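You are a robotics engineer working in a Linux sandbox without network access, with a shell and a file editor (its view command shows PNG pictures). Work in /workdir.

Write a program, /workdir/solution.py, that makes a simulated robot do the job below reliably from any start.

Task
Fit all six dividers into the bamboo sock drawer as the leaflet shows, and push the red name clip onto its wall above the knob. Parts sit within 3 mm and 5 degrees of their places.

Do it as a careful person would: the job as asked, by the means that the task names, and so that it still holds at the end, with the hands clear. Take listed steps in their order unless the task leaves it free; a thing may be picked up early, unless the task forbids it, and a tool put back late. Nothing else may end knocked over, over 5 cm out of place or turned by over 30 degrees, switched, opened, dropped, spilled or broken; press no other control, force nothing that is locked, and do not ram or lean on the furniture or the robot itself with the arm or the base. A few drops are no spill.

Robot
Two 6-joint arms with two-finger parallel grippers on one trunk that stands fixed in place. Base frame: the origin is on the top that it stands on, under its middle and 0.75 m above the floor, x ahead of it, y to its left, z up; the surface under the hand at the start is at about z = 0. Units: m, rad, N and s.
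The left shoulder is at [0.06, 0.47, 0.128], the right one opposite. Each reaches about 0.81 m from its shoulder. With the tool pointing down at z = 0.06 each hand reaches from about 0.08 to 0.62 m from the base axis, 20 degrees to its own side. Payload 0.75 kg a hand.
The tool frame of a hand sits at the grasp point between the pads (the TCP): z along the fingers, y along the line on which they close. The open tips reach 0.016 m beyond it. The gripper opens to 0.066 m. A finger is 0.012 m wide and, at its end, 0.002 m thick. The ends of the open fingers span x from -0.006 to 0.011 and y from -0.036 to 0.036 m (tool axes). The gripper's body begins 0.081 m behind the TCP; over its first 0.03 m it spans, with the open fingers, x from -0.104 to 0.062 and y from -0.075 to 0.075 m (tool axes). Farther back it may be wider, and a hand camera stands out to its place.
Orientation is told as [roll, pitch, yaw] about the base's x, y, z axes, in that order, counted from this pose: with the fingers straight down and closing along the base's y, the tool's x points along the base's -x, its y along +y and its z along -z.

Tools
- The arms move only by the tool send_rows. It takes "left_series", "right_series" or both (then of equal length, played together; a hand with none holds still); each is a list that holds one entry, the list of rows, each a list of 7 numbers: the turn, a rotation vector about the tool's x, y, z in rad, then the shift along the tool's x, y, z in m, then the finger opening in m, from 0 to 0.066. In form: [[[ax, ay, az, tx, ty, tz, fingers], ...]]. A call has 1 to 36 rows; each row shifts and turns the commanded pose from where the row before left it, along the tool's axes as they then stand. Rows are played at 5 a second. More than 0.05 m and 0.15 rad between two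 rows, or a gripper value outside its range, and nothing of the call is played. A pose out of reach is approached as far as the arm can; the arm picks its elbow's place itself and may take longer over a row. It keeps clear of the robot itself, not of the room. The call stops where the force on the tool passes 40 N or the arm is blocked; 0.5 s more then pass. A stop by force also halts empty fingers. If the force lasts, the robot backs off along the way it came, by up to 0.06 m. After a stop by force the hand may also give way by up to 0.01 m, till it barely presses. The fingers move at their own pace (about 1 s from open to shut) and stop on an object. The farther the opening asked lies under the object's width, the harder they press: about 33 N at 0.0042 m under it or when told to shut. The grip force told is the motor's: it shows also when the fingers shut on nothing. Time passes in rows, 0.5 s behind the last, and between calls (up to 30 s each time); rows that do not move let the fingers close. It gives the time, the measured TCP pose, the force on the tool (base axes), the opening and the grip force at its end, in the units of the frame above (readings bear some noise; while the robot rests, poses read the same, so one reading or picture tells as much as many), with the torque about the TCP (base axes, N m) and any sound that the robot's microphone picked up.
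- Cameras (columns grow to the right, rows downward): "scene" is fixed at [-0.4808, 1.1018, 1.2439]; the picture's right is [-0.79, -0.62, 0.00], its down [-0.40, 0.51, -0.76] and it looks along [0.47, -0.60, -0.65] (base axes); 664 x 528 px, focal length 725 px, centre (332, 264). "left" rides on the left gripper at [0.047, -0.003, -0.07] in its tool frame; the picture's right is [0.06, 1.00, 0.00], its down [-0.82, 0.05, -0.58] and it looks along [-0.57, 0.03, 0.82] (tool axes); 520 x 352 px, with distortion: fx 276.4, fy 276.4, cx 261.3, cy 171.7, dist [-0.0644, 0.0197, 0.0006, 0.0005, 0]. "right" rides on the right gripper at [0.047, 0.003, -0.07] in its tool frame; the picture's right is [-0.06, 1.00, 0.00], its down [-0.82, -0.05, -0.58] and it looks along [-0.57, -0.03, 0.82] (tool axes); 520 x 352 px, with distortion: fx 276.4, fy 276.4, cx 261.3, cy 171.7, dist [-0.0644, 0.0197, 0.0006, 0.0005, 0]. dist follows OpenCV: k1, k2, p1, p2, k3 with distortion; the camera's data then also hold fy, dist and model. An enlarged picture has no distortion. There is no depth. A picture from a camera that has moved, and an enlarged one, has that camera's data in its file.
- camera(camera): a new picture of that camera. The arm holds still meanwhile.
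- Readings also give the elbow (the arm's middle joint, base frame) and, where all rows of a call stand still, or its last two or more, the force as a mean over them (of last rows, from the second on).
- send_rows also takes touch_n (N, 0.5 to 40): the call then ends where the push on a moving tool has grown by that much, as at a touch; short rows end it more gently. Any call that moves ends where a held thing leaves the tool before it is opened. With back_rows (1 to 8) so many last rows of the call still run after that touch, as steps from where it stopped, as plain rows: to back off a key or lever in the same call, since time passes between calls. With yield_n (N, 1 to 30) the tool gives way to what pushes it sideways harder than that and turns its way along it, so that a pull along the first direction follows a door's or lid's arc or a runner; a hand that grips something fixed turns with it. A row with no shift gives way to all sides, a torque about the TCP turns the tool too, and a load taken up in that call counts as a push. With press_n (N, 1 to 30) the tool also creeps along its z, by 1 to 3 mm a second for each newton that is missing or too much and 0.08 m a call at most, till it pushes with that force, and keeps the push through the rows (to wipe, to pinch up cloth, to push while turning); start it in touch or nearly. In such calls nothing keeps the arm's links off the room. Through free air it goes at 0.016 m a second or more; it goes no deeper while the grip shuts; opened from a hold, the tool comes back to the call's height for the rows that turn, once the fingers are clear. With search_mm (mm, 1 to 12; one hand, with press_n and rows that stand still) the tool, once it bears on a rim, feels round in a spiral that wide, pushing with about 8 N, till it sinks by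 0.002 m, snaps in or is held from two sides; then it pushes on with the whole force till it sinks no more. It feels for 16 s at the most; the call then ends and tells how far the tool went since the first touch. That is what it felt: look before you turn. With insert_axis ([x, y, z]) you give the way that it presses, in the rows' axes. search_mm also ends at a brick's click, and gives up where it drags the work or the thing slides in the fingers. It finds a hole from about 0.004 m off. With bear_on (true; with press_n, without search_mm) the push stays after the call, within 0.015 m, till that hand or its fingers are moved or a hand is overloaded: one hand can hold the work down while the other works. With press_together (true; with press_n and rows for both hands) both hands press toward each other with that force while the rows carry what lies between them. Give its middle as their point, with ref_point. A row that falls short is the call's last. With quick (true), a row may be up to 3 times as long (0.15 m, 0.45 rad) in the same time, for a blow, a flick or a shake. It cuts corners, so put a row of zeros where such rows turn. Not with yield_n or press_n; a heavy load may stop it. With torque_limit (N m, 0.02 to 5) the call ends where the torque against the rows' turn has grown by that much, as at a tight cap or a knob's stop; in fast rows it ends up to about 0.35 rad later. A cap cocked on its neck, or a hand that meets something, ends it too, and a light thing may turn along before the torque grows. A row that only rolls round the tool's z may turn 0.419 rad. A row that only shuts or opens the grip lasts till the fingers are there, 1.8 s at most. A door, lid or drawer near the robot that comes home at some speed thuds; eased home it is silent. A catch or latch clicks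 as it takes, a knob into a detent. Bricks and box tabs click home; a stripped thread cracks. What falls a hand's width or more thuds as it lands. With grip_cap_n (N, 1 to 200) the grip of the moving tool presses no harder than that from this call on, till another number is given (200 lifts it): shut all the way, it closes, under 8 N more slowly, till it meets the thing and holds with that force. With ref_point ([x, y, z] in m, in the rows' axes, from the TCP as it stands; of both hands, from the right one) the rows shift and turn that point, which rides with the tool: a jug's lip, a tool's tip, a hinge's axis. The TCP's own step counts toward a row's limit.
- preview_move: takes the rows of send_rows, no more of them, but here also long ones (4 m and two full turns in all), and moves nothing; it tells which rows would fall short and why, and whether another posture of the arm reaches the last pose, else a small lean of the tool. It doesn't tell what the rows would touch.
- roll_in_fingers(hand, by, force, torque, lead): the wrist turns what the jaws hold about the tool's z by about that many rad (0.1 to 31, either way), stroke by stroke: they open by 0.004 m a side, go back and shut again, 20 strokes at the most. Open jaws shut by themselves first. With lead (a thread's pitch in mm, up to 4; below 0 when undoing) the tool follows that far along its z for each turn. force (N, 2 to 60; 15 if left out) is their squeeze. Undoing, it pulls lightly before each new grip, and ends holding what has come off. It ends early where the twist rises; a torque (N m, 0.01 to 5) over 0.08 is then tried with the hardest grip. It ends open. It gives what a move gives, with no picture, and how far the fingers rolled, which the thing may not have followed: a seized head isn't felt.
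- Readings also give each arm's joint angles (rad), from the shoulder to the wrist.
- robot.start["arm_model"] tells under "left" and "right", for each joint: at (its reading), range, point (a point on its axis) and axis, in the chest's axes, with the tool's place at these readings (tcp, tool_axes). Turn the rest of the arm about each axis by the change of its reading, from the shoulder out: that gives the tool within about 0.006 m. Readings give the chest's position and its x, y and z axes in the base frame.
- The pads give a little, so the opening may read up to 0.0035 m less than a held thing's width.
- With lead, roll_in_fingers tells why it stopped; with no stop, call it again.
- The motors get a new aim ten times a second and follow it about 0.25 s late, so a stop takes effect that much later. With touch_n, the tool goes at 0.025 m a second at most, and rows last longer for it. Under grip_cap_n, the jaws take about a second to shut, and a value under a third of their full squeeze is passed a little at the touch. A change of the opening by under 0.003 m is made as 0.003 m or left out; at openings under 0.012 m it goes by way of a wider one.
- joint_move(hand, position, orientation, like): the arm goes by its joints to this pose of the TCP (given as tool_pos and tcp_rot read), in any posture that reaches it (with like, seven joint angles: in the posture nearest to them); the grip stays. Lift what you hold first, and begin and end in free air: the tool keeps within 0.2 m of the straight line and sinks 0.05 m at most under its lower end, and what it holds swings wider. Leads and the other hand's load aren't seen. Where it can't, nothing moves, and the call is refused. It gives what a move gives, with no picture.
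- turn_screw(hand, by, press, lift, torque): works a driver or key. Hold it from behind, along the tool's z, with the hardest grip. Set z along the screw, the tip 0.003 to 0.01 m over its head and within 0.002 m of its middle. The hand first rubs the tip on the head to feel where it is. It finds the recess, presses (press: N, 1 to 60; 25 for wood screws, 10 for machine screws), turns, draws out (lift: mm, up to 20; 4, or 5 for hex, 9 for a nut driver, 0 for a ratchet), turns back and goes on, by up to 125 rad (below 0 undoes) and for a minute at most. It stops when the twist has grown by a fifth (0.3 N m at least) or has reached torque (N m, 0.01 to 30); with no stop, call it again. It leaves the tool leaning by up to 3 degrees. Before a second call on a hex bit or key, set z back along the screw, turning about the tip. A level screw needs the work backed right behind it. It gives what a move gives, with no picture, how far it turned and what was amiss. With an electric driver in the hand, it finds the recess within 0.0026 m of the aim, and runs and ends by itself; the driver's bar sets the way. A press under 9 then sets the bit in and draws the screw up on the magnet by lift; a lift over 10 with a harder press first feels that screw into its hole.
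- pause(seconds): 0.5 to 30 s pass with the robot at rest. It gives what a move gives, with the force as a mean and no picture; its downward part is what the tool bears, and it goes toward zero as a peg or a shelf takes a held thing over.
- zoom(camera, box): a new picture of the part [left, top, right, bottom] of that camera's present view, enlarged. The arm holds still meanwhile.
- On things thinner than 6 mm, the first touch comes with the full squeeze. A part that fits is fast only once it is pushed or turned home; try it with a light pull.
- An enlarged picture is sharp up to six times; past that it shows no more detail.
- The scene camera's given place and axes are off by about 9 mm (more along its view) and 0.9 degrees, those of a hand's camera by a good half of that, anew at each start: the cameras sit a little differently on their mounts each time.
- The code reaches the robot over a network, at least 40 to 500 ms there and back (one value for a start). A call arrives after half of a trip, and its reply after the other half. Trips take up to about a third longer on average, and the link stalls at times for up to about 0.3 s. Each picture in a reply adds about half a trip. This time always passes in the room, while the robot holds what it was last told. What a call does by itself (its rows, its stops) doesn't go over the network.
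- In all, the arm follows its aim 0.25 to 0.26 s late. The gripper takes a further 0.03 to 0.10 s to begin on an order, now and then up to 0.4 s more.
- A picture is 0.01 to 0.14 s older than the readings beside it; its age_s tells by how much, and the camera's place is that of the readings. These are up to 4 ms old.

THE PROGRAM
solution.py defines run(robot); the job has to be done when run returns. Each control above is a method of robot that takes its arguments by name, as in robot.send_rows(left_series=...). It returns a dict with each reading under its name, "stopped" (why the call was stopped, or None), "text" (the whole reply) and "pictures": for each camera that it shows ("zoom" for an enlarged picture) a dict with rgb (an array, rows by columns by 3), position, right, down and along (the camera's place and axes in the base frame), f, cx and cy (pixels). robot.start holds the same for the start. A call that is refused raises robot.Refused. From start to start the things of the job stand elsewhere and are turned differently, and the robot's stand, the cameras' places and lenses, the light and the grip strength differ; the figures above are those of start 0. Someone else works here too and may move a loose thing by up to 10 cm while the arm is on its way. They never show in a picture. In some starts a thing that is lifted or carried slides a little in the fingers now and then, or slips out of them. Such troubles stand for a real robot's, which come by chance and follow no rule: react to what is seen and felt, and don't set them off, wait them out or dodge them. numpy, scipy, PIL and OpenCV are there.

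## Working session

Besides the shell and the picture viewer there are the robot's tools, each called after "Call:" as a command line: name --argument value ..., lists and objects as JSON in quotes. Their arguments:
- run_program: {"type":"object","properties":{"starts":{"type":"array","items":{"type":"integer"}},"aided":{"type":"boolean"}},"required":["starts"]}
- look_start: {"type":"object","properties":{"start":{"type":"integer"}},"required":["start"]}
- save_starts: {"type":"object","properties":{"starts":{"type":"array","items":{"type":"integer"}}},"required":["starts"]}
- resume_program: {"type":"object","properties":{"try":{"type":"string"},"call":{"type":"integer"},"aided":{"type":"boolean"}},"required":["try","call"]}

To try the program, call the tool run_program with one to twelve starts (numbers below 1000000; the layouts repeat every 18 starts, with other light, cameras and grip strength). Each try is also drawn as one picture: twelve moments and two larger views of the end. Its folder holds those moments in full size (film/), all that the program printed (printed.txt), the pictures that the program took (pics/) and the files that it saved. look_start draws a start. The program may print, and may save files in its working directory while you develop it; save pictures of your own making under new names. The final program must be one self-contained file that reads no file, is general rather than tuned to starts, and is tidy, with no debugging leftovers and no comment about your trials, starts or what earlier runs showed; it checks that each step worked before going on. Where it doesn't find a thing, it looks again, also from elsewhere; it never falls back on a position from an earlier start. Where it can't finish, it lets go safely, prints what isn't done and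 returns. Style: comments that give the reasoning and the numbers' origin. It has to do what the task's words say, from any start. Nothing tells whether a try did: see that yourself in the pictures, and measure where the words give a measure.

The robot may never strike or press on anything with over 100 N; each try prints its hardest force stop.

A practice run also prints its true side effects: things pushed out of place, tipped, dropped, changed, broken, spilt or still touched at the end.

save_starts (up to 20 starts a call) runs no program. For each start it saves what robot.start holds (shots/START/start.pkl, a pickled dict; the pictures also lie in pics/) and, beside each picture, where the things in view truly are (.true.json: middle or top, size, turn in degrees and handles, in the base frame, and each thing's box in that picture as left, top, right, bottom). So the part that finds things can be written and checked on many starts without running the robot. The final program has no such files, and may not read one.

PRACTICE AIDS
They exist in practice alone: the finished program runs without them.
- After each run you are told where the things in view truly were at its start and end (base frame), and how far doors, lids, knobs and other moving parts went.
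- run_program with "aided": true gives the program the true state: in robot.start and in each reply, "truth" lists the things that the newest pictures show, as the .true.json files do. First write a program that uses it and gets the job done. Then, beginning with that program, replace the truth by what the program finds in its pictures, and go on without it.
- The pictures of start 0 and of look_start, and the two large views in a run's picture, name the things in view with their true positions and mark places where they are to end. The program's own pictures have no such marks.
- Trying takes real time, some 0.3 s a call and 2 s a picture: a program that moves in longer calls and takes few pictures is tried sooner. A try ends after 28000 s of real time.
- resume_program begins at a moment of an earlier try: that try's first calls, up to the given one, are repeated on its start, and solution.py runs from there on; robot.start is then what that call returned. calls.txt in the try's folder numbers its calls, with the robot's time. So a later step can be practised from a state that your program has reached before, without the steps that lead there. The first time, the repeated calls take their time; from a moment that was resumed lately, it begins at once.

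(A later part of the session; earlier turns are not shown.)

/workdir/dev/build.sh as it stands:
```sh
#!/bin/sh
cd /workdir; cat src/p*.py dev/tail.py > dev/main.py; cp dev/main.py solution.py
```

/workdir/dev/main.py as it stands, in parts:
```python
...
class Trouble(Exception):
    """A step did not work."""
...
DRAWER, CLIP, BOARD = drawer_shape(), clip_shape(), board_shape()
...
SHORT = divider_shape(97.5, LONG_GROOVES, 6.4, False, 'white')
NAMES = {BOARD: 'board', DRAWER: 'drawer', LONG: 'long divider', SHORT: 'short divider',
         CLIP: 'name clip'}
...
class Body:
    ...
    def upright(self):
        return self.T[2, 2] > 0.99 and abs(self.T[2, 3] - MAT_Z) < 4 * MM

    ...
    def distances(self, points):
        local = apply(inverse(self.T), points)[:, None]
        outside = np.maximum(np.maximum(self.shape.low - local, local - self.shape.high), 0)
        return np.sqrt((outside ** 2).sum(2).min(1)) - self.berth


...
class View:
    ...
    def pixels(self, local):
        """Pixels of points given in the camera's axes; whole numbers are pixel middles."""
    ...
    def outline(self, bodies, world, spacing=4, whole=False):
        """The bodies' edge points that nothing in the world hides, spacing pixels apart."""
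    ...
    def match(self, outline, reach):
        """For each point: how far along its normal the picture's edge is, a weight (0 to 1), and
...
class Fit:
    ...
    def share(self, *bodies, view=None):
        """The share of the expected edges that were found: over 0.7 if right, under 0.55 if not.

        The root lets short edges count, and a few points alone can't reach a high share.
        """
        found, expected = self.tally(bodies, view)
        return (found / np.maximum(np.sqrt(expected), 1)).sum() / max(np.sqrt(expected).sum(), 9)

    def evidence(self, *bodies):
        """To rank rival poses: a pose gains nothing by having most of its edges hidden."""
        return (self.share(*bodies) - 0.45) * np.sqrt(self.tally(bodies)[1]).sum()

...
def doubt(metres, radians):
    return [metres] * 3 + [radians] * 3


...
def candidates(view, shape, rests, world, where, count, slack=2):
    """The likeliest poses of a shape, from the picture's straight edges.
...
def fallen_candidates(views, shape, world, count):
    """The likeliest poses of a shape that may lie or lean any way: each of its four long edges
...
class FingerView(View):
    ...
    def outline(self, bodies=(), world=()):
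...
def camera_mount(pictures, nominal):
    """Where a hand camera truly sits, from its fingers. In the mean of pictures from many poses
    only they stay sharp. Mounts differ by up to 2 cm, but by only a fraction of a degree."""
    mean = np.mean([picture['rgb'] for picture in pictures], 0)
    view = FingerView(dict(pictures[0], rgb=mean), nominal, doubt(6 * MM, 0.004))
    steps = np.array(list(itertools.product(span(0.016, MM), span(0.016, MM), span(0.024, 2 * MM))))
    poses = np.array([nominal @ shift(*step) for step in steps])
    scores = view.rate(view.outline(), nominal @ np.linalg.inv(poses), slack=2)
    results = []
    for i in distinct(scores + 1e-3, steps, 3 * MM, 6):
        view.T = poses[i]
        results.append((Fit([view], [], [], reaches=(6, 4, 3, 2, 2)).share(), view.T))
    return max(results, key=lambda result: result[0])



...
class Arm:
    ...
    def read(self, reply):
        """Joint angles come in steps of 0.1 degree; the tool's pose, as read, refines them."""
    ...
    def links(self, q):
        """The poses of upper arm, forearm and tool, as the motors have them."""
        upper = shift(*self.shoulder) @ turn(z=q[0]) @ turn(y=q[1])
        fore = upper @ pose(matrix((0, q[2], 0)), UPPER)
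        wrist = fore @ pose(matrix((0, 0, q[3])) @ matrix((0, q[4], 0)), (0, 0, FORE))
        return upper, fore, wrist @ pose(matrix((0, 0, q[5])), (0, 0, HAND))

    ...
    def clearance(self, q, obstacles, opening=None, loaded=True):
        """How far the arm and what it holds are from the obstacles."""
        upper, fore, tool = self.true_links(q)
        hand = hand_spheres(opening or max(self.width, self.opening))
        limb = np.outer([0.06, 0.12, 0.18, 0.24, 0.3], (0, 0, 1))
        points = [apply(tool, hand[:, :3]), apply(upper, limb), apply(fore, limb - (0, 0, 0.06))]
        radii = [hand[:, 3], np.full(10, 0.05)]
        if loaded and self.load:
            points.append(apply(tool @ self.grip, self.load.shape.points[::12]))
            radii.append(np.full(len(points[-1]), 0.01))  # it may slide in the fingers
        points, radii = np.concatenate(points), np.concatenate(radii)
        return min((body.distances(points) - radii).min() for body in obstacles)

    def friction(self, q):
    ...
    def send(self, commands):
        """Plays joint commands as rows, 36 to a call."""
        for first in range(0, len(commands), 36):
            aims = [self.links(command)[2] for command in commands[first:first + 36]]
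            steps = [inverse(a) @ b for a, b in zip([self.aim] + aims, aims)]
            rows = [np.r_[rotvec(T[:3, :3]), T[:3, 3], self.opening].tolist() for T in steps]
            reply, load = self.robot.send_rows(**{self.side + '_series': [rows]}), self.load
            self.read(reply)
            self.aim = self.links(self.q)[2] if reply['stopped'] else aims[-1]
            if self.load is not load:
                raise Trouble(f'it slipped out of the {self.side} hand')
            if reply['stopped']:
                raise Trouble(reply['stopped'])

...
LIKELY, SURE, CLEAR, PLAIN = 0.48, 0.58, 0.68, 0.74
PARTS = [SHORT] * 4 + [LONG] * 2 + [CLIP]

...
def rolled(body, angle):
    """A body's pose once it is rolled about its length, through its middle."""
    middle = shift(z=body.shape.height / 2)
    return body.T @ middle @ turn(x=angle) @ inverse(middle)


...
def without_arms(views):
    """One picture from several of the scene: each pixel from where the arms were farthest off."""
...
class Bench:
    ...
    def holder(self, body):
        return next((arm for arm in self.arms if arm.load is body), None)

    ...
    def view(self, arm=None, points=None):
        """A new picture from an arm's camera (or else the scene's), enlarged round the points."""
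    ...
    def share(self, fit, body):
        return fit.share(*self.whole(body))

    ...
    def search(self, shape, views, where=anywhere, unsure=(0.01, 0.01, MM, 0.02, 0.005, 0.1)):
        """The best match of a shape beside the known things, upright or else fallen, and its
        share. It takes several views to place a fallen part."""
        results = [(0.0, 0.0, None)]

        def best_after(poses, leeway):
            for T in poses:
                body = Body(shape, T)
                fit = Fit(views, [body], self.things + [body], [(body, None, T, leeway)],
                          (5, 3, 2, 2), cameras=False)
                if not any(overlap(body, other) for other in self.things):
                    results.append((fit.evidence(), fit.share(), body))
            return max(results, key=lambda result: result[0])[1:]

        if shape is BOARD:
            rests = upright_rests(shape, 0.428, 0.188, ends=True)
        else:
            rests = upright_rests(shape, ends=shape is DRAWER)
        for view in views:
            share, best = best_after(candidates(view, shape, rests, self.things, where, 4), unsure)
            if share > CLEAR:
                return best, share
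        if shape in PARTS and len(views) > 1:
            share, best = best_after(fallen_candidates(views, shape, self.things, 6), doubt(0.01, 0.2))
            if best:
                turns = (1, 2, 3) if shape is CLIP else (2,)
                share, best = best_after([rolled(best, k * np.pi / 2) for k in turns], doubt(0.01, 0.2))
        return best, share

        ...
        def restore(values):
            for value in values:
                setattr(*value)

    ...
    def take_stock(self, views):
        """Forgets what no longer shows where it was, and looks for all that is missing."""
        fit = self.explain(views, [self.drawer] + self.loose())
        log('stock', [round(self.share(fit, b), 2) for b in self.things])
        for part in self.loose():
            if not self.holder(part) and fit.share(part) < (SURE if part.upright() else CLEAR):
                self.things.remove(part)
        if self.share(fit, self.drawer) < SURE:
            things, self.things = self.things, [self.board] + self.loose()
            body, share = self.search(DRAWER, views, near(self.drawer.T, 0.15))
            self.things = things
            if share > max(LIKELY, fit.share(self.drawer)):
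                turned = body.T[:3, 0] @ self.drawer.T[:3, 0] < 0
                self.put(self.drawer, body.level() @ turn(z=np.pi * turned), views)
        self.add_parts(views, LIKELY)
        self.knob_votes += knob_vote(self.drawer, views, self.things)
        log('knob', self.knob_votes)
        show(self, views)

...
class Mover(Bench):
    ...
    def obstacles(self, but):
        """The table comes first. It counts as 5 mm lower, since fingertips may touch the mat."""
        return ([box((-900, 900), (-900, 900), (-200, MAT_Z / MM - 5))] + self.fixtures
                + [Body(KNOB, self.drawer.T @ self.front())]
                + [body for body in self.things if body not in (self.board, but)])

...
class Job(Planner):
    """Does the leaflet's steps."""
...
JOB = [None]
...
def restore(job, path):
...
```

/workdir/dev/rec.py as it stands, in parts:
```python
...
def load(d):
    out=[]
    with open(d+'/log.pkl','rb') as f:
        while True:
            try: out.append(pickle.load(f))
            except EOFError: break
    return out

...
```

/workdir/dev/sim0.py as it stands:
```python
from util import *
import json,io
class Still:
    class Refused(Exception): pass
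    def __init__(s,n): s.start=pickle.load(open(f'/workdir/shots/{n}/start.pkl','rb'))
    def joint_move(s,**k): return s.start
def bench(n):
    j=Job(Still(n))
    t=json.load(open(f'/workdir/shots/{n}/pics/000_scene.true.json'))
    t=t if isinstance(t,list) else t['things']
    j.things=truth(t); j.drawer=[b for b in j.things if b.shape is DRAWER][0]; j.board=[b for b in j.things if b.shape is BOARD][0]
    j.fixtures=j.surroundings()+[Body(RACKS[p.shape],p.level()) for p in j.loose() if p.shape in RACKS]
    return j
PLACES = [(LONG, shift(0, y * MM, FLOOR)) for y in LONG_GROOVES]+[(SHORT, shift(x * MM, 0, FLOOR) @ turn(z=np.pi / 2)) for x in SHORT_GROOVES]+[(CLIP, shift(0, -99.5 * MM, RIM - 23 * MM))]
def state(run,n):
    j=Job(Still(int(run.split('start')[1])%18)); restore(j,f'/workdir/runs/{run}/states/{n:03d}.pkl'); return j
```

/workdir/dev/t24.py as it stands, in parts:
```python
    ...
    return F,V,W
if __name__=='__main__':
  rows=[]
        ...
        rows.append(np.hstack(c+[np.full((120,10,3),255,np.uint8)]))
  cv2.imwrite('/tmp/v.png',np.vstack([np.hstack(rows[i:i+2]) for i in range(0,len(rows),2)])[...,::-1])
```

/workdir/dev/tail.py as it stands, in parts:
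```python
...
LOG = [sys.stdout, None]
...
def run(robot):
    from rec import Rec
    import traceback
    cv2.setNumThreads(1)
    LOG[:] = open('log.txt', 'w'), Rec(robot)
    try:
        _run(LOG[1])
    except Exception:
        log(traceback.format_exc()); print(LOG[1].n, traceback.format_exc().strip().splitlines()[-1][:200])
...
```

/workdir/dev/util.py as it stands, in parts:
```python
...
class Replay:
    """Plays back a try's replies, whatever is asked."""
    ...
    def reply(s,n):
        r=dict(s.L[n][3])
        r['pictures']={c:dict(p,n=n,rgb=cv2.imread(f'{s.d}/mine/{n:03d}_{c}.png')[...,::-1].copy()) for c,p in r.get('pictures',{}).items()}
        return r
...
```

View /workdir/runs/016_start41/film.png

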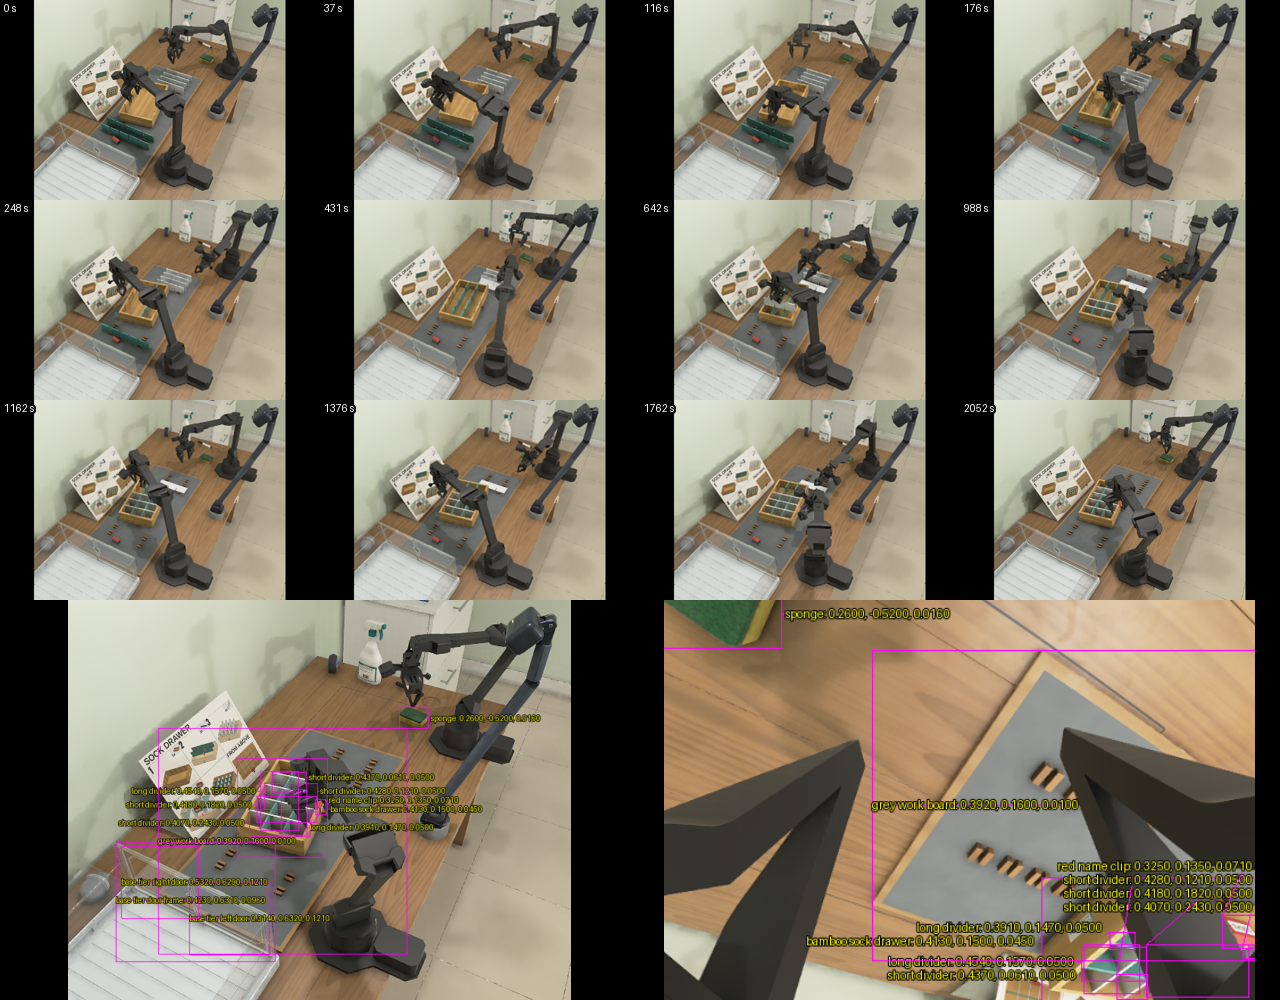

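```bash
cd /workdir && sed -n 120,127p runs/016_start36/log.txt | cut -c1-150; cat dev/rec.py; cd dev; python3 - <<'E'
from sim0 import *
L=rec.load('/workdir/runs/016_start36')
for n in range(143,153):
    e=L[n]; k=[k for k in e[2] if k.endswith('series')]
    print(e[0],e[1],(len(e[2][k[0]][0]),np.array(e[2][k[0]][0][0]).round(3)) if k else '', np.array(e[3].get('right_joint angles')) if isinstance(e[3],dict) else e[3])
E
sed -n 146,153p ../runs/016_start36/calls.txt | cut -c1-250
```

```text
[143|67] == short divider right takes [x89 z51 dir [-86   0 -50] cl y c-] pass [x0 z52 dir [   0    0 -100] cl y c-]
[143|69] travel left 1 [240. 330. 220.]
[144|70] travel right 2 [ 196.2 -114.3   89.2]
[148|71] look [0.94] [0.92, 0.86]
[148|71]   drawer [392.7 109.5   8.5] 89.76
[148|71]   bias right [-0.6 -0.2  0.  -0.8 -0.2 -1. ]
[150|71] TROUBLE row 1 steps farther than a row can; nothing moved
[158|71] travel right 1 [ 332.6 -374.5  201. ]
"""Development only: records every call and reply."""
import os, cv2, pickle, numpy as np
class Rec:
    def __init__(s, robot):
        s._r=robot; s.start=robot.start; s.Refused=robot.Refused; s.n=0; os.makedirs('mine',exist_ok=True)
        s._f=open('log.pkl','wb'); s._dump('start',{},robot.start)
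    def _dump(s,name,kw,r):
        d=dict(r)
        if 'pictures' in d:
            d['pictures']={c:{k:v for k,v in p.items() if k!='rgb'} for c,p in r['pictures'].items()}
            for c,p in r['pictures'].items():
                cv2.imwrite(f'mine/{s.n:03d}_{c}.png',p['rgb'][...,::-1])
        pickle.dump((s.n,name,kw,d),s._f); s._f.flush()
    def __getattr__(s,name):
        f=getattr(s._r,name)
        def g(**kw):
            s.n+=1
            try: r=f(**kw)
            except s.Refused as e:
                s._dump(name,kw,{'refused':str(e)}); raise
            s._dump(name,kw,r)
            for c,p in r.get('pictures',{}).items():
                p['n']=s.n
            return r
        return g
def load(d):
    out=[]
    with open(d+'/log.pkl','rb') as f:
        while True:
            try: out.append(pickle.load(f))
            except EOFError: break
    return out

def pics(d):
    out={}
    for n,name,kw,r in load(d):
        for c,p in r.get('pictures',{}).items():
            p=dict(p); p['rgb']=cv2.imread(f'{d}/mine/{n:03d}_{c}.png')[...,::-1].copy(); p['cam']=kw.get('camera',c); p['n']=n
            out[n if n else c]=p
    return out
143 zoom  None
144 send_rows (20, array([-0.01, -0.  , -0.02,  0.01, -0.  , -0.01,  0.07])) [ 1.38  0.08  0.    1.5  -0.59  1.02  0.79]
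145 send_rows (36, array([ 0.  ,  0.03, -0.  ,  0.01, -0.  , -0.  ,  0.07])) [ 1.39 -0.14  0.    2.38  0.08  1.55  0.57]
146 send_rows (22, array([ 0.05, -0.  , -0.06, -0.01, -0.01, -0.  ,  0.07])) [ 1.32  0.12  0.    2.16 -0.73  1.7  -0.55]
147 zoom  None
148 zoom  None
149 send_rows (2, array([-0.  ,  0.  , -0.  ,  0.  ,  0.  ,  0.  ,  0.02])) [ 1.32  0.12  0.    2.16 -0.73  1.7  -0.55]
150 send_rows (36, array([-0.9 , -0.02,  0.56,  0.02,  0.2 ,  0.  ,  0.02])) None
151 pause  [ 1.32  0.12  0.    2.16 -0.73  1.7  -0.55]
152 pause  [ 1.32  0.12  0.    2.16 -0.73  1.7  -0.55]
146 279.9 s send_rows
147 280.1 s zoom
148 280.3 s zoom
149 282.4 s send_rows
150 284.2 s pause
151 285.3 s pause
152 286.2 s joint_move
153 287.3 s pause
```

```bash
cd /workdir/dev; python3 - <<'E'
from sim0 import *
R=Replay('016_start36'); j=Job(R); a=j.arms[1]
for n in (146,149,151):
    r=R.reply(n); a.read(r); print(n,a.q,r['right_tool_pos'],r['right_tcp_rot'],r['stopped'],r['right_joint angles'])
print(R.reply(149)['text'][:600])
rows=np.array(R.L[150][2]['right_series'][0]); np.set_printoptions(precision=3); print(rows[:6]); print(rows[-2:])
E
```

```text
146 [ 1.32  0.12  2.16 -0.73  1.69 -0.55] [0.24, -0.3005, 0.1272] [-0.127, 1.066, 2.033] None [1.321, 0.124, 0.0, 2.157, -0.733, 1.695, -0.546]
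149 [ 1.32  0.12  2.16 -0.73  1.7  -0.55] [0.2398, -0.3006, 0.1273] [-0.127, 1.066, 2.033] None [1.321, 0.124, 0.0, 2.157, -0.731, 1.696, -0.546]
151 [ 1.32  0.12  2.16 -0.73  1.7  -0.55] [0.2397, -0.3006, 0.1274] [-0.127, 1.066, 2.033] None [1.323, 0.124, 0.0, 2.157, -0.731, 1.696, -0.546]
time: 282.4
left_tool_pos: [0.2568, 0.3335, 0.2208]
left_tcp_rot: [0.04, 0.018, -0.587]
left_contact_force: [-0.1, 0.3, -0.4]
left_mean force: [0.03, 0.13, -0.26]
left_wrist_torque: [-0.03, 0.05, 0.02]
left_grip_width: 0.066
left_grip_force: 0.1
left_joint angles: [0.639, -0.382, 0.0, 1.981, -0.038, 1.564, 0.051]
left_elbow: [0.015, 0.5039, 0.429]
right_tool_pos: [0.2398, -0.3006, 0.1273]
right_tcp_rot: [-0.127, 1.066, 2.033]
right_contact_force: [0.8, 0.9, -0.4]
right_mean force: [1.12, 0.97, -1.19]
right_wrist_torque: [0.1, 0.01, 0.03]
right_grip_width: 0.0228
right_grip_force: 0.0
right_joi
[[-0.9   -0.016  0.559  0.023  0.196  0.003  0.023]
 [ 0.013  0.    -0.008 -0.002 -0.002 -0.002  0.023]
 [ 0.019  0.    -0.012 -0.003 -0.002 -0.002  0.023]
 [ 0.025  0.    -0.016 -0.003 -0.003 -0.003  0.023]
 [ 0.025  0.    -0.016 -0.003 -0.003 -0.003  0.023]
 [ 0.025  0.    -0.016 -0.003 -0.004 -0.003  0.023]]
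[[ 0.025  0.001 -0.016 -0.001 -0.005  0.     0.023]
 [ 0.025  0.001 -0.016 -0.001 -0.005  0.001  0.023]]
```

```bash
cd /workdir/dev; python3 - <<'E'
from sim0 import *
import glob,collections,re
L=rec.load('/workdir/runs/016_start36')
for n in (144,145,146):
    print(n,L[n][3]['time'],L[n][3]['stopped'],[l for l in L[n][3]['text'].splitlines() if not re.match(r'(left|right)_|time|chest',l)],L[n][3]['right_tool_pos'],L[n][3]['right_contact_force'])
c=collections.Counter()
for r in glob.glob('/workdir/runs/01[456]_*'):
    for e in rec.load(r):
        if e[1] in('send_rows','pause','joint_move'):
            for l in e[3].get('text','').splitlines():
                if not re.match(r'(left|right)_|time|chest',l): c[(e[1],re.sub(r'-?[\d.]+','#',l)[:220],e[3]['stopped'] is None)]+=1
for k,v in c.most_common(30): print(v,k)
E
```

```text
144 269.0 None ["left joints allow a turn about the tool's z of: [2.967, -2.967]"] [0.2459, -0.0085, 0.2769] [-0.3, 0.4, 0.1]
145 274.9 None ["right hand out of reach, approached as far as the arm can: row 20 (row 20: the arm would meet the robot's body; short by 0.007 m and 0.035 rad)", "right joints allow a turn about the tool's z of: [2.443, -3.491]"] [0.0675, -0.3383, 0.0888] [2.1, 4.2, -0.2]
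146 279.9 None ["right joints allow a turn about the tool's z of: [3.491, -2.443]"] [0.24, -0.3005, 0.1272] [0.5, 0.0, 0.2]
5831 ('send_rows', "left joints allow a turn about the tool's z of: [#, #]", True)
2780 ('send_rows', "right joints allow a turn about the tool's z of: [#, #]", True)
4 ('send_rows', "right joints allow a turn about the tool's z of: [#, #]", False)
4 ('send_rows', 'stopped in row # (right hand): the held thing left the tool; the commanded pose is now the measured one', False)
2 ('send_rows', "left joints allow a turn about the tool's z of: [#, #]", False)
2 ('send_rows', 'stopped in row # (left hand): the held thing left the tool; the commanded pose is now the measured one', False)
1 ('send_rows', "right hand out of reach, approached as far as the arm can: row # (row #: the arm would meet the robot's body; short by # m and # rad)", True)
```

```bash
cd /workdir/dev; cat > sv.py <<'E'
"""Rebuilds the views of a later survey from a try's record."""
from sim0 import *
import glob,os,io
def survey_at(run,end):
    ns=sorted(int(os.path.basename(p)[:-4]) for p in glob.glob(f'/workdir/runs/{run}/states/*.pkl'))
    n=max(k for k in ns if k<end-20)
    R=Replay(run); j=main.JOB[0]=Job(R); restore(j,f'/workdir/runs/{run}/states/{n:03d}.pkl'); R.n=n; main.show=lambda *a:None
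    over,close=[],[]
    while R.n<end:
        e=R.L[R.n+1]
        if e[1] in('zoom','camera'):
            c=e[2]['camera']; a=next((a for a in j.arms if a.side==c),None); (close if a else over).append(j.view(a))
        else:
            R.n+=1; r=R.reply(R.n)
            if 'refused' not in r:
                for a in j.arms: a.read(r)
    return j,[without_arms(over)]+close
def picture(j,V,body,path='/tmp/v.png',n=6):
    c=[]
    for v in V:
        o=v.outline([body],j.things+[body])
        if len(o.points)>10:
            lo,hi=o.pixels.min(0),o.pixels.max(0); m=(lo+hi)/2; k=min(400/(max(hi-lo)+40),4)
            im=cv2.warpAffine(v.rgb,np.array([[k,0,210-k*m[0]],[0,k,210-k*m[1]]]),(420,420),flags=cv2.INTER_CUBIC)
            gap,w,_=v.match(o,2)
            for p,g,a in zip(o.pixels,gap,w): cv2.circle(im,tuple(np.round((p-m)*k+210).astype(int)),1,(0,0,255) if a>0 and abs(g)<1 else (255,0,255),-1)
            c.append((-len(o.points),im))
    c=[im for _,im in sorted(c,key=lambda x:x[0])][:n]; c+=[np.zeros((420,420,3),np.uint8)]*(n-len(c))
    cv2.imwrite(path,np.vstack([np.hstack(c[i:i+3]) for i in range(0,n,3)])[...,::-1])
if __name__=='__main__':
    j,V=survey_at(sys.argv[1],int(sys.argv[2])); old=list(j.things); j.take_stock(V)
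    fit=j.fit(V,(2,2))
    print([(NAMES[b.shape][:2],round(fit.share(b),2),round(fit.evidence(b),1)) for b in j.things])
    new=[b for b in j.things if b not in old]
    if new: picture(j,V,new[0])
E
python3 sv.py 016_start41 218; cp /tmp/v.png /tmp/v1.png; grep -n "TROUBLE\|stock" ../runs/013_start15/log.txt ../runs/013_start5/log.txt | cut -c1-120 | head -20
```

```text
[218|4] look [0.86, 0.23, 0.28, 0.88, 0.92, 0.82] [0.82, 0.66, 0.84, 0.81, 0.81, 0.9, 0.8, 0.9, 0.7, 0.85, 0.71, 0.92, 0.71, 0.88, 0.63]
[218|22]    rival 0.59 9.95
[218|35] stock [0.86, 0.95, 0.17, 0.59, 0.91, 0.94, 0.85, 0.8, 0.82]
[218|45] add short divider 0.72 [521.92 239.56  37.49] [ -0.    -0.01 100.1 ]
[218|45] knob 3.46
[('dr', 0.87, 37.3), ('bo', 0.95, 24.6), ('sh', 0.57, 4.1), ('sh', 0.91, 14.7), ('sh', 0.94, 16.5), ('lo', 0.85, 14.1), ('lo', 0.8, 12.2), ('na', 0.82, 7.8), ('sh', 0.59, 1.2)]
../runs/013_start15/log.txt:67:[97|37] TROUBLE the left arm was stopped: stopped in row 8 (left hand): the held thing le
../runs/013_start5/log.txt:33:[39|30] TROUBLE it has moved
../runs/013_start5/log.txt:44:[48|33] TROUBLE the left arm was stopped: stopped in row 27 (left hand): the held thing le
```

View /tmp/v1.png

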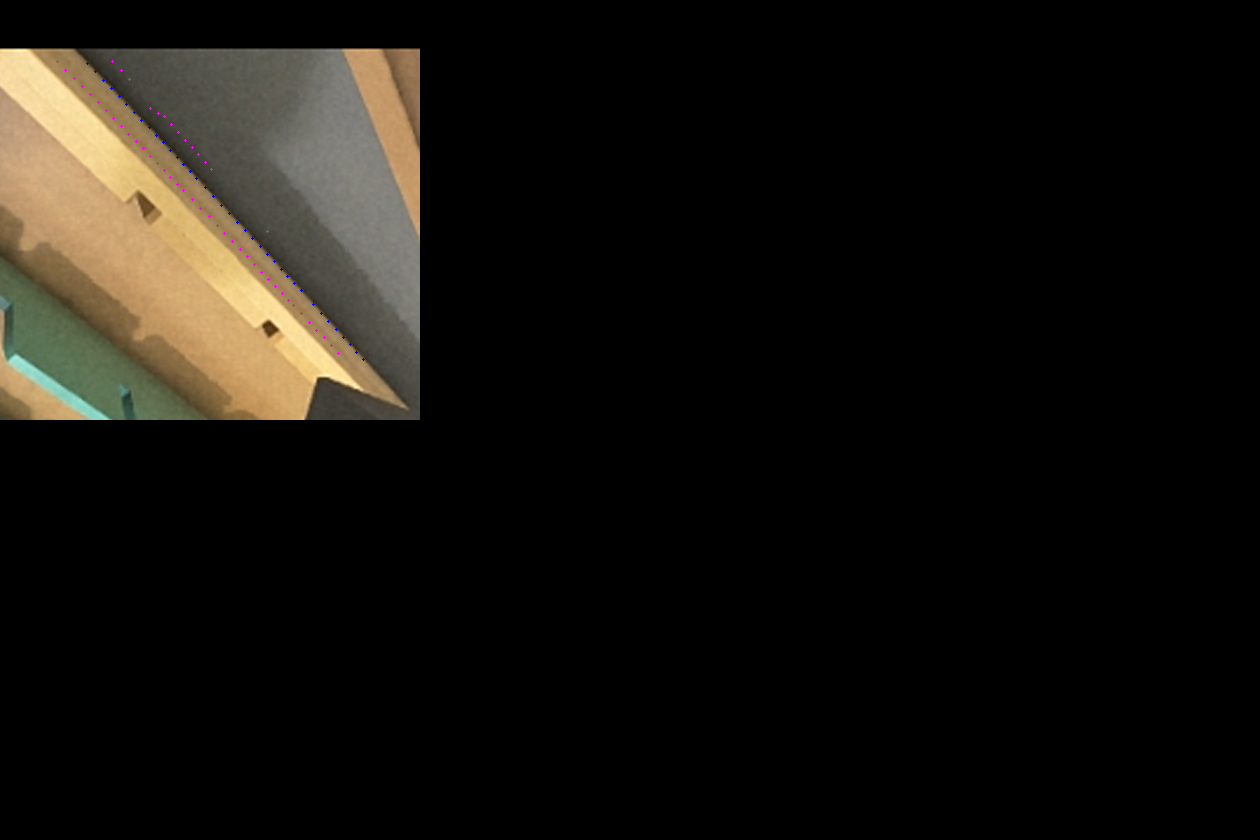

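```bash
cd /workdir && cp -r src src_v16 && cat > dev/sub.py <<'E'
def sub(p,a,b):
    p='/workdir/src/'+[f for f in __import__('os').listdir('/workdir/src') if f.startswith(f'p{p}')][0]
    s=open(p).read(); assert s.count(a)==1,(p,a,s.count(a)); open(p,'w').write(s.replace(a,b))
E
cd dev && python3 - <<'E'
from sub import sub
sub(5,'''PARTS = [SHORT]''','''AMPLE = 5  # evidence: a part seen in a look round has 8 to 16, a chance likeness under 3
PARTS = [SHORT]''')
sub(5,'''            return max(results, key=lambda result: result[0])[1:]
''','''            return max(results, key=lambda result: result[0])
''')
sub(5,'''            share, best = best_after(candidates(view, shape, rests, self.things, where, 4), unsure)
            if share > CLEAR:
                return best, share
        if shape in PARTS and len(views) > 1:
            share, best = best_after(fallen_candidates(views, shape, self.things, 6), doubt(0.01, 0.2))
            if best:
                turns = (1, 2, 3) if shape is CLIP else (2,)
                share, best = best_after([rolled(best, k * np.pi / 2) for k in turns], doubt(0.01, 0.2))
''','''            poses = candidates(view, shape, rests, self.things, where, 4)
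            evidence, share, best = best_after(poses, unsure)
            if share > CLEAR and evidence > AMPLE:
                return best, share
        if shape in PARTS and len(views) > 1:
            poses = fallen_candidates(views, shape, self.things, 6)
            _, share, best = best_after(poses, doubt(0.01, 0.2))
            if best:
                poses = [rolled(best, k * np.pi / 2) for k in ((1, 2, 3) if shape is CLIP else [2])]
                _, share, best = best_after(poses, doubt(0.01, 0.2))
''')
sub(5,'''            if not self.holder(part) and fit.share(part) < (SURE if part.upright() else CLEAR):
''','''            sure = fit.share(part) > (SURE if part.upright() else CLEAR)
            if not (self.holder(part) or sure and fit.evidence(part) > AMPLE):
''')
sub(4,'''        return min((body.distances(points) - radii).min() for body in obstacles)
''','''        gaps = [(body.distances(points) - radii).min() for body in obstacles]
        own_base = np.linalg.norm((points - self.shoulder)[:, :2], axis=1) - radii - 0.1
        return min(*gaps, own_base[:len(hand)].min())
''')
sub(4,'''        """How far the arm and what it holds are from the obstacles."""''','''        """How far the arm and what it holds are from the obstacles, or the hand from its base."""''')
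sub(4,'''            self.aim = self.links(self.q)[2] if reply['stopped'] else aims[-1]
''','''            stopped = reply['stopped'] or 'out of reach' in reply['text'] and 'out of reach'
            self.aim = self.links(self.q)[2] if stopped else aims[-1]
''')
sub(4,'''            if reply['stopped']:
                raise Trouble(reply['stopped'])''','''            if stopped:
                raise Trouble(stopped)''')
E
sh build.sh; (python3 sv.py 016_start41 218; cp /tmp/v.png /tmp/v1.png;  python3 sv.py 016_start41 413) > /tmp/a0 2>&1 & (python3 kinsim.py 0 3 7 17 9; python3 sv.py 016_start41 531) > /tmp/a1 2>&1; wait; cat /tmp/a0 /tmp/a1; ls ../runs/013_start15/states ../runs/013_start5/states
```

```text
[218|5] look [0.86, 0.23, 0.28, 0.88, 0.92, 0.82] [0.82, 0.66, 0.84, 0.81, 0.81, 0.9, 0.8, 0.9, 0.7, 0.85, 0.71, 0.92, 0.71, 0.88, 0.63]
[218|21]    rival 0.59 9.95
[218|32] stock [0.86, 0.95, 0.17, 0.59, 0.91, 0.94, 0.85, 0.8, 0.82]
[218|66] add short divider 0.71 [351.76 -76.7   32.65] [61.18  0.43  0.53]
[218|67] add short divider 0.74 [ 358.36 -107.41   37.14] [4.14 0.11 0.75]
[218|67] knob 3.46
[('dr', 0.87, 37.5), ('bo', 0.95, 24.7), ('sh', 0.91, 14.9), ('sh', 0.94, 16.4), ('lo', 0.86, 14.2), ('lo', 0.8, 12.3), ('na', 0.82, 7.8), ('sh', 0.93, 17.8), ('sh', 0.74, 8.9)]
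[413|5] look [0.83, 0.93, 0.83, 0.67] [0.86, 0.79, 0.91, 0.89, 0.8, 0.87, 1.0, 0.85, 0.95, 0.85, 0.81, 0.88, 0.82, 0.84, 0.81]
[413|25] stock [0.83, 0.95, 0.82, 0.83, 0.93, 0.77, 0.77, 0.83, 0.67]
[413|63] add short divider 0.8 [351.59 -80.34  21.81] [89.65  0.68  0.71]
[413|63] knob 4.2
[('dr', 0.84, 34.3), ('bo', 0.95, 23.3), ('sh', 0.83, 12.1), ('sh', 0.83, 12.4), ('sh', 0.93, 17.2), ('lo', 0.77, 11.3), ('lo', 0.78, 11.7), ('na', 0.83, 8.0), ('sh', 0.78, 14.0)]
start 0: l0/0; l0/0; r89/60> l0/0; r89/60> l0/0; r89/60> l0/0; r65/10; l2/10;   18s worst 17 ['<module>', 'go_to_any', 'sweep', 'left'] [True, True]
start 3: l0/0; l0/0; r65/10; r66/20; r65/30; r89/60> l0/0; l0/0;   14s worst 11 ['insert', 'watch', 'go_to_any', 'sweep', 'right'] [True, True]
start 7: l0/0; l0/0; r63/0; r3/20; r5/30; r65/30; l3/20;   15s worst 17 ['<module>', 'go_to_any', 'sweep', 'left'] [True, True]
start 17: l0/0; l0/0; r89/60> l0/0; r89/60> l0/0; r5/30; r0/0; l3/20;   18s worst 17 ['<module>', 'go_to_any', 'sweep', 'left'] [True, True]
start 9: l2/10; l0/0; l66/20; r89/60> l0/0; r89/60> l0/0; r89/60> l0/0; l0/0;   23s worst 6 ['insert', 'watch', 'go_to_any', 'sweep', 'right'] [True, True]
[531|6] look [0.82, 0.83, 0.64] [0.83, 0.8, 0.8, 0.89, 0.75, 0.86, 0.9, 0.84, 0.92, 0.88, 0.84, 0.84, 0.81, 0.85, 0.85]
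[531|28] stock [0.82, 0.95, 0.81, 0.83, 0.83, 0.76, 0.77, 0.83, 0.64]
[531|69] add short divider 0.78 [351.6  -80.44  22.09] [90.25  0.67  0.59]
[531|69] knob 5.63
[('dr', 0.82, 32.5), ('bo', 0.95, 25.1), ('sh', 0.82, 11.9), ('sh', 0.84, 13.0), ('sh', 0.83, 11.9), ('lo', 0.76, 11.6), ('lo', 0.76, 11.6), ('na', 0.83, 9.1), ('sh', 0.77, 12.8)]
../runs/013_start15/states:
036.pkl
089.pkl

../runs/013_start5/states:
036.pkl
039.pkl
```

View /tmp/v1.png

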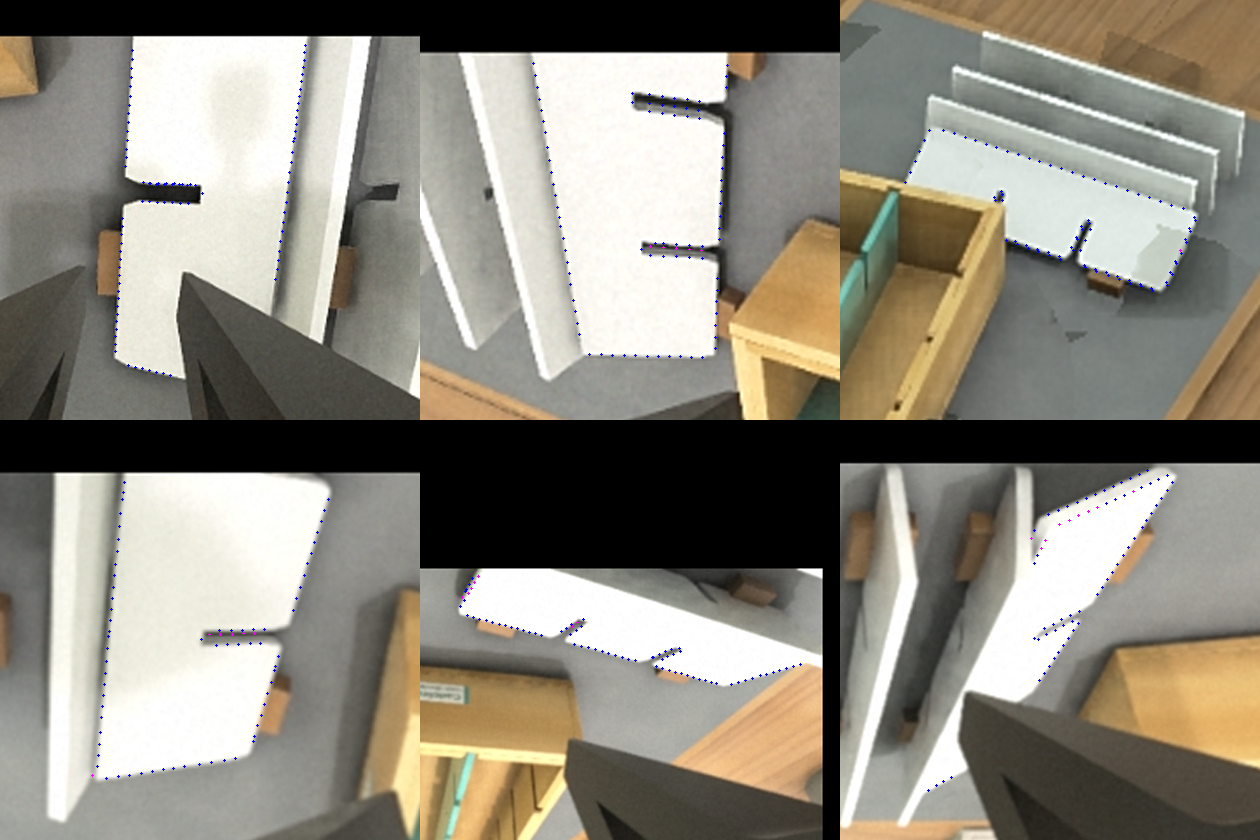

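```bash
cd /workdir; tail -4 runs/013_start15/calls.txt; tail -4 runs/013_start5/calls.txt; cd dev; python3 - <<'E'
from sim0 import *
for r in('013_start15','013_start5'):
    L=rec.load('/workdir/runs/'+r); e=L[-1]; print(e[0],e[3]['left_tool_pos'],e[3]['right_tool_pos'],e[3]['left_grip_width'])
E
```

```text
95 169.8 s send_rows
96 171.8 s send_rows
97 172.6 s joint_move
98 172.7 s camera
46 126.4 s send_rows
47 133.1 s send_rows
48 134.1 s joint_move
49 134.5 s cameraTraceback (most recent call last):
  File "<stdin>", line 3, in <module>
KeyError: 'left_tool_pos'
```

Call:
resume_program --try "013_start15" --call 97

```text
start 15: the program ran to its end; ended at 173 s after 0 calls; force stops 0; side effects: none; picture: runs/017_start15/film.png
truly, at the start (base frame, m): bamboo sock drawer middle [0.438, 0.147, 0.045], turned -86.0 degrees; long divider middle [0.392, 0.39, 0.038], turned 0.0 degrees; long divider middle [0.392, 0.335, 0.038], turned 0.0 degrees; short divider middle [0.352, -0.115, 0.038], turned 0.0 degrees; short divider middle [0.352, -0.16, 0.038], turned 0.0 degrees; short divider middle [0.352, -0.205, 0.038], turned 0.0 degrees; short divider middle [0.352, -0.25, 0.038], turned 0.0 degrees; red name clip middle [0.386, 0.419, 0.022], turned -170.0 degrees; grey work board middle [0.392, 0.11, 0.01], turned -90.0 degrees; sock drawer leaflet middle [0.71, 0.073, 0.133], turned -91.0 degrees; base tier left door middle [0.331, 0.587, 0.121], turned to 0.0 degrees (shut 0.0, open 150.0); base tier front snap bead middle [0.44, 0.589, 0.217], slid to 0.0 (shut 0.0, open 0.004)
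truly, at the end (base frame, m): bamboo sock drawer middle [0.438, 0.147, 0.045], turned -86.0 degrees; long divider middle [0.391, 0.362, 0.023], turned 0.0 degrees; long divider middle [0.48, 0.15, 0.05], turned -86.0 degrees; short divider middle [0.352, -0.115, 0.038], turned 0.0 degrees; short divider middle [0.352, -0.16, 0.038], turned 0.0 degrees; short divider middle [0.352, -0.205, 0.038], turned 0.0 degrees; short divider middle [0.352, -0.25, 0.038], turned 0.0 degrees; red name clip middle [0.386, 0.419, 0.022], turned -170.0 degrees; base tier door frame middle [0.44, 0.587, 0.096], turned to 90.0 degrees (shut 0.0, open 90.0); base tier left door middle [0.331, 0.587, 0.121], turned to 0.0 degrees (shut 0.0, open 150.0); grey work board middle [0.392, 0.11, 0.01], turned -90.0 degrees; base tier front snap bead middle [0.44, 0.589, 0.217], slid to 0.0 (shut 0.0, open 0.004); base tier right door middle [0.549, 0.587, 0.121], turned to 0.0 degrees (shut 0.0, open 150.0); sock drawer leaflet middle [0.71, 0.073, 0.133], turned -91.0 degrees; base tier middle [0.44, 0.788, 0.019], turned 0.0 degrees; rolled socks middle [0.75, 0.622, 0.026]
truly, parts that move: base tier left door turns from 0 (shut) to 150 (open) degrees: 0 at the start, 0 to 0 on the way, 0 at the end; base tier front snap bead slides from 0 (shut) to 4 (open) mm: 0 at the start, 0 to 0 on the way, 0 at the end; base tier door frame turns from 0 (shut) to 90 (open) degrees: 90 at the start, 90 to 90 on the way, 90 at the end; base tier right door turns from 0 (shut) to 150 (open) degrees: 0 at the start, 0 to 0 on the way, 0 at the end; base tier left side panel turns from 0 (shut) to 90 (open) degrees: 90 at the start, 90 to 90 on the way, 90 at the end
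0 KeyError: 'left'
```

Call:
resume_program --try "013_start5" --call 48

```text
start 5: the program ran to its end; ended at 134 s after 0 calls; force stops 0; side effects: none; picture: runs/018_start5/film.png
truly, at the start (base frame, m): bamboo sock drawer middle [0.413, 0.15, 0.045], turned -81.0 degrees; long divider middle [0.392, 0.44, 0.038], turned 0.0 degrees; long divider middle [0.392, 0.385, 0.038], turned 0.0 degrees; short divider middle [0.352, -0.065, 0.038], turned 0.0 degrees; short divider middle [0.352, -0.11, 0.038], turned 0.0 degrees; short divider middle [0.352, -0.155, 0.038], turned 0.0 degrees; short divider middle [0.352, -0.2, 0.038], turned 0.0 degrees; red name clip middle [0.426, 0.476, 0.022], turned -13.0 degrees; grey work board middle [0.392, 0.16, 0.01], turned -90.0 degrees
truly, at the end (base frame, m): bamboo sock drawer middle [0.413, 0.15, 0.045], turned -81.0 degrees; long divider middle [0.392, 0.44, 0.038], turned 0.0 degrees; long divider middle [0.48, 0.171, 0.055], turned -79.0 degrees; short divider middle [0.352, -0.065, 0.038], turned 0.0 degrees; short divider middle [0.352, -0.11, 0.038], turned 0.0 degrees; short divider middle [0.352, -0.155, 0.038], turned 0.0 degrees; short divider middle [0.352, -0.2, 0.038], turned 0.0 degrees; red name clip middle [0.426, 0.476, 0.022], turned -13.0 degrees; grey work board middle [0.392, 0.16, 0.01], turned -90.0 degrees; sock drawer leaflet middle [0.711, 0.183, 0.133], turned -91.0 degrees
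truly, parts that move: base tier left door turns from 0 (shut) to 150 (open) degrees: 0 at the start, 0 to 0 on the way, 0 at the end; base tier door frame turns from 0 (shut) to 90 (open) degrees: 90 at the start, 90 to 90 on the way, 90 at the end; base tier right door turns from 0 (shut) to 150 (open) degrees: 0 at the start, 0 to 0 on the way, 0 at the end
0 KeyError: 'left'
```

```bash
cd /workdir/dev && python3 - <<'E'
s=open('tail.py').read()
if 'resumed' not in s:
    s=s.replace("""    LOG[:] = open('log.txt', 'w'), Rec(robot)
""","""    if 'left' not in robot.start['pictures']:  # resumed
        start = dict(robot.send_rows(left_series=[[[0, 0, 0, 0, 0, -0.02, 0.066]] * 4]))
        start = dict(robot.pause(seconds=1))
        start['pictures'] = {c: robot.camera(camera=c)['pictures'][c] for c in ('left', 'right', 'scene')}
        robot.start.update(start)
    LOG[:] = open('log.txt', 'w'), Rec(robot)
""")
    open('tail.py','w').write(s)
E
sh build.sh
```

```text
(no output)
```

Call:
resume_program --try "013_start15" --call 97

```text
start 15: the program ran to its end; ended at 1168 s after 522 calls; force stops 0; side effects: none; picture: runs/019_start15/film.png
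truly, at the start (base frame, m): bamboo sock drawer middle [0.438, 0.147, 0.045], turned -86.0 degrees; long divider middle [0.392, 0.39, 0.038], turned 0.0 degrees; long divider middle [0.392, 0.335, 0.038], turned 0.0 degrees; short divider middle [0.352, -0.115, 0.038], turned 0.0 degrees; short divider middle [0.352, -0.16, 0.038], turned 0.0 degrees; short divider middle [0.352, -0.205, 0.038], turned 0.0 degrees; short divider middle [0.352, -0.25, 0.038], turned 0.0 degrees; red name clip middle [0.386, 0.419, 0.022], turned -170.0 degrees; grey work board middle [0.392, 0.11, 0.01], turned -90.0 degrees; sock drawer leaflet middle [0.71, 0.073, 0.133], turned -91.0 degrees; base tier left door middle [0.331, 0.587, 0.121], turned to 0.0 degrees (shut 0.0, open 150.0); base tier front snap bead middle [0.44, 0.589, 0.217], slid to 0.0 (shut 0.0, open 0.004)
truly, at the end (base frame, m): bamboo sock drawer middle [0.438, 0.147, 0.045], turned -86.0 degrees; long divider middle [0.416, 0.146, 0.05], turned -86.0 degrees; long divider middle [0.48, 0.15, 0.05], turned -86.0 degrees; short divider middle [0.442, 0.241, 0.05], turned 4.0 degrees; short divider middle [0.445, 0.179, 0.05], turned 4.0 degrees; short divider middle [0.449, 0.117, 0.05], turned 4.0 degrees; short divider middle [0.455, 0.055, 0.05], turned -176.0 degrees; red name clip middle [0.348, 0.142, 0.071], turned 93.0 degrees; base tier left door middle [0.331, 0.587, 0.121], turned to 0.0 degrees (shut 0.0, open 150.0); base tier front snap bead middle [0.44, 0.589, 0.217], slid to 0.0 (shut 0.0, open 0.004); sponge middle [0.26, -0.57, 0.016]; base tier door frame middle [0.44, 0.587, 0.096], turned to 90.0 degrees (shut 0.0, open 90.0); grey work board middle [0.392, 0.11, 0.01], turned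 -90.0 degrees; base tier right door middle [0.549, 0.587, 0.121], turned to 0.0 degrees (shut 0.0, open 150.0)
truly, parts that move: base tier left door turns from 0 (shut) to 150 (open) degrees: 0 at the start, 0 to 0 on the way, 0 at the end; base tier front snap bead slides from 0 (shut) to 4 (open) mm: 0 at the start, 0 to 0 on the way, 0 at the end; base tier door frame turns from 0 (shut) to 90 (open) degrees: 90 at the start, 90 to 90 on the way, 90 at the end; base tier right door turns from 0 (shut) to 150 (open) degrees: 0 at the start, 0 to 0 on the way, 0 at the end; base tier left side panel turns from 0 (shut) to 90 (open) degrees: 90 at the start, 90 to 90 on the way, 90 at the end
long divider: it slipped out of the left hand
```

Call:
resume_program --try "013_start5" --call 48

```text
start 5: the program ran to its end; ended at 958 s after 368 calls; force stops 0; side effects: none; picture: runs/020_start5/film.png
truly, at the start (base frame, m): bamboo sock drawer middle [0.413, 0.15, 0.045], turned -81.0 degrees; long divider middle [0.392, 0.44, 0.038], turned 0.0 degrees; long divider middle [0.392, 0.385, 0.038], turned 0.0 degrees; short divider middle [0.352, -0.065, 0.038], turned 0.0 degrees; short divider middle [0.352, -0.11, 0.038], turned 0.0 degrees; short divider middle [0.352, -0.155, 0.038], turned 0.0 degrees; short divider middle [0.352, -0.2, 0.038], turned 0.0 degrees; red name clip middle [0.426, 0.476, 0.022], turned -13.0 degrees; grey work board middle [0.392, 0.16, 0.01], turned -90.0 degrees
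truly, at the end (base frame, m): bamboo sock drawer middle [0.413, 0.15, 0.045], turned -81.0 degrees; long divider middle [0.391, 0.148, 0.05], turned -81.0 degrees; long divider middle [0.48, 0.171, 0.055], turned -79.0 degrees; short divider middle [0.352, -0.065, 0.038], turned 0.0 degrees; short divider middle [0.352, -0.11, 0.038], turned 0.0 degrees; short divider middle [0.352, -0.155, 0.038], turned 0.0 degrees; short divider middle [0.352, -0.2, 0.038], turned 0.0 degrees; red name clip middle [0.426, 0.476, 0.022], turned -13.0 degrees; sponge middle [0.26, -0.52, 0.016]; grey work board middle [0.392, 0.16, 0.01], turned -90.0 degrees; base tier left door middle [0.314, 0.632, 0.121], turned to 0.0 degrees (shut 0.0, open 150.0); base tier door frame middle [0.423, 0.631, 0.096], turned to 90.0 degrees (shut 0.0, open 90.0); base tier right door middle [0.532, 0.629, 0.121], turned to 0.0 degrees (shut 0.0, open 150.0)
truly, parts that move: base tier left door turns from 0 (shut) to 150 (open) degrees: 0 at the start, 0 to 0 on the way, 0 at the end; base tier door frame turns from 0 (shut) to 90 (open) degrees: 90 at the start, 90 to 90 on the way, 90 at the end; base tier right door turns from 0 (shut) to 150 (open) degrees: 0 at the start, 0 to 0 on the way, 0 at the end; base tier front snap bead slides from 0 (shut) to 4 (open) mm: 0 at the start, 0 to 0 on the way, 0 at the end; base tier left side panel turns from 0 (shut) to 90 (open) degrees: 90 at the start, 90 to 90 on the way, 90 at the end
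long divider: no hand gets at it
long divider: no hand gets at it
long divider: no hand gets at it
long divider: no hand gets at it
long divider: no hand gets at it
long divider: no hand gets at it
long divider: no hand gets at it
long divider: no hand gets at it
Not done: 1 x long divider not fitted.
Not done: 4 x short divider not fitted.
Not done: 1 x name clip not fitted.
```

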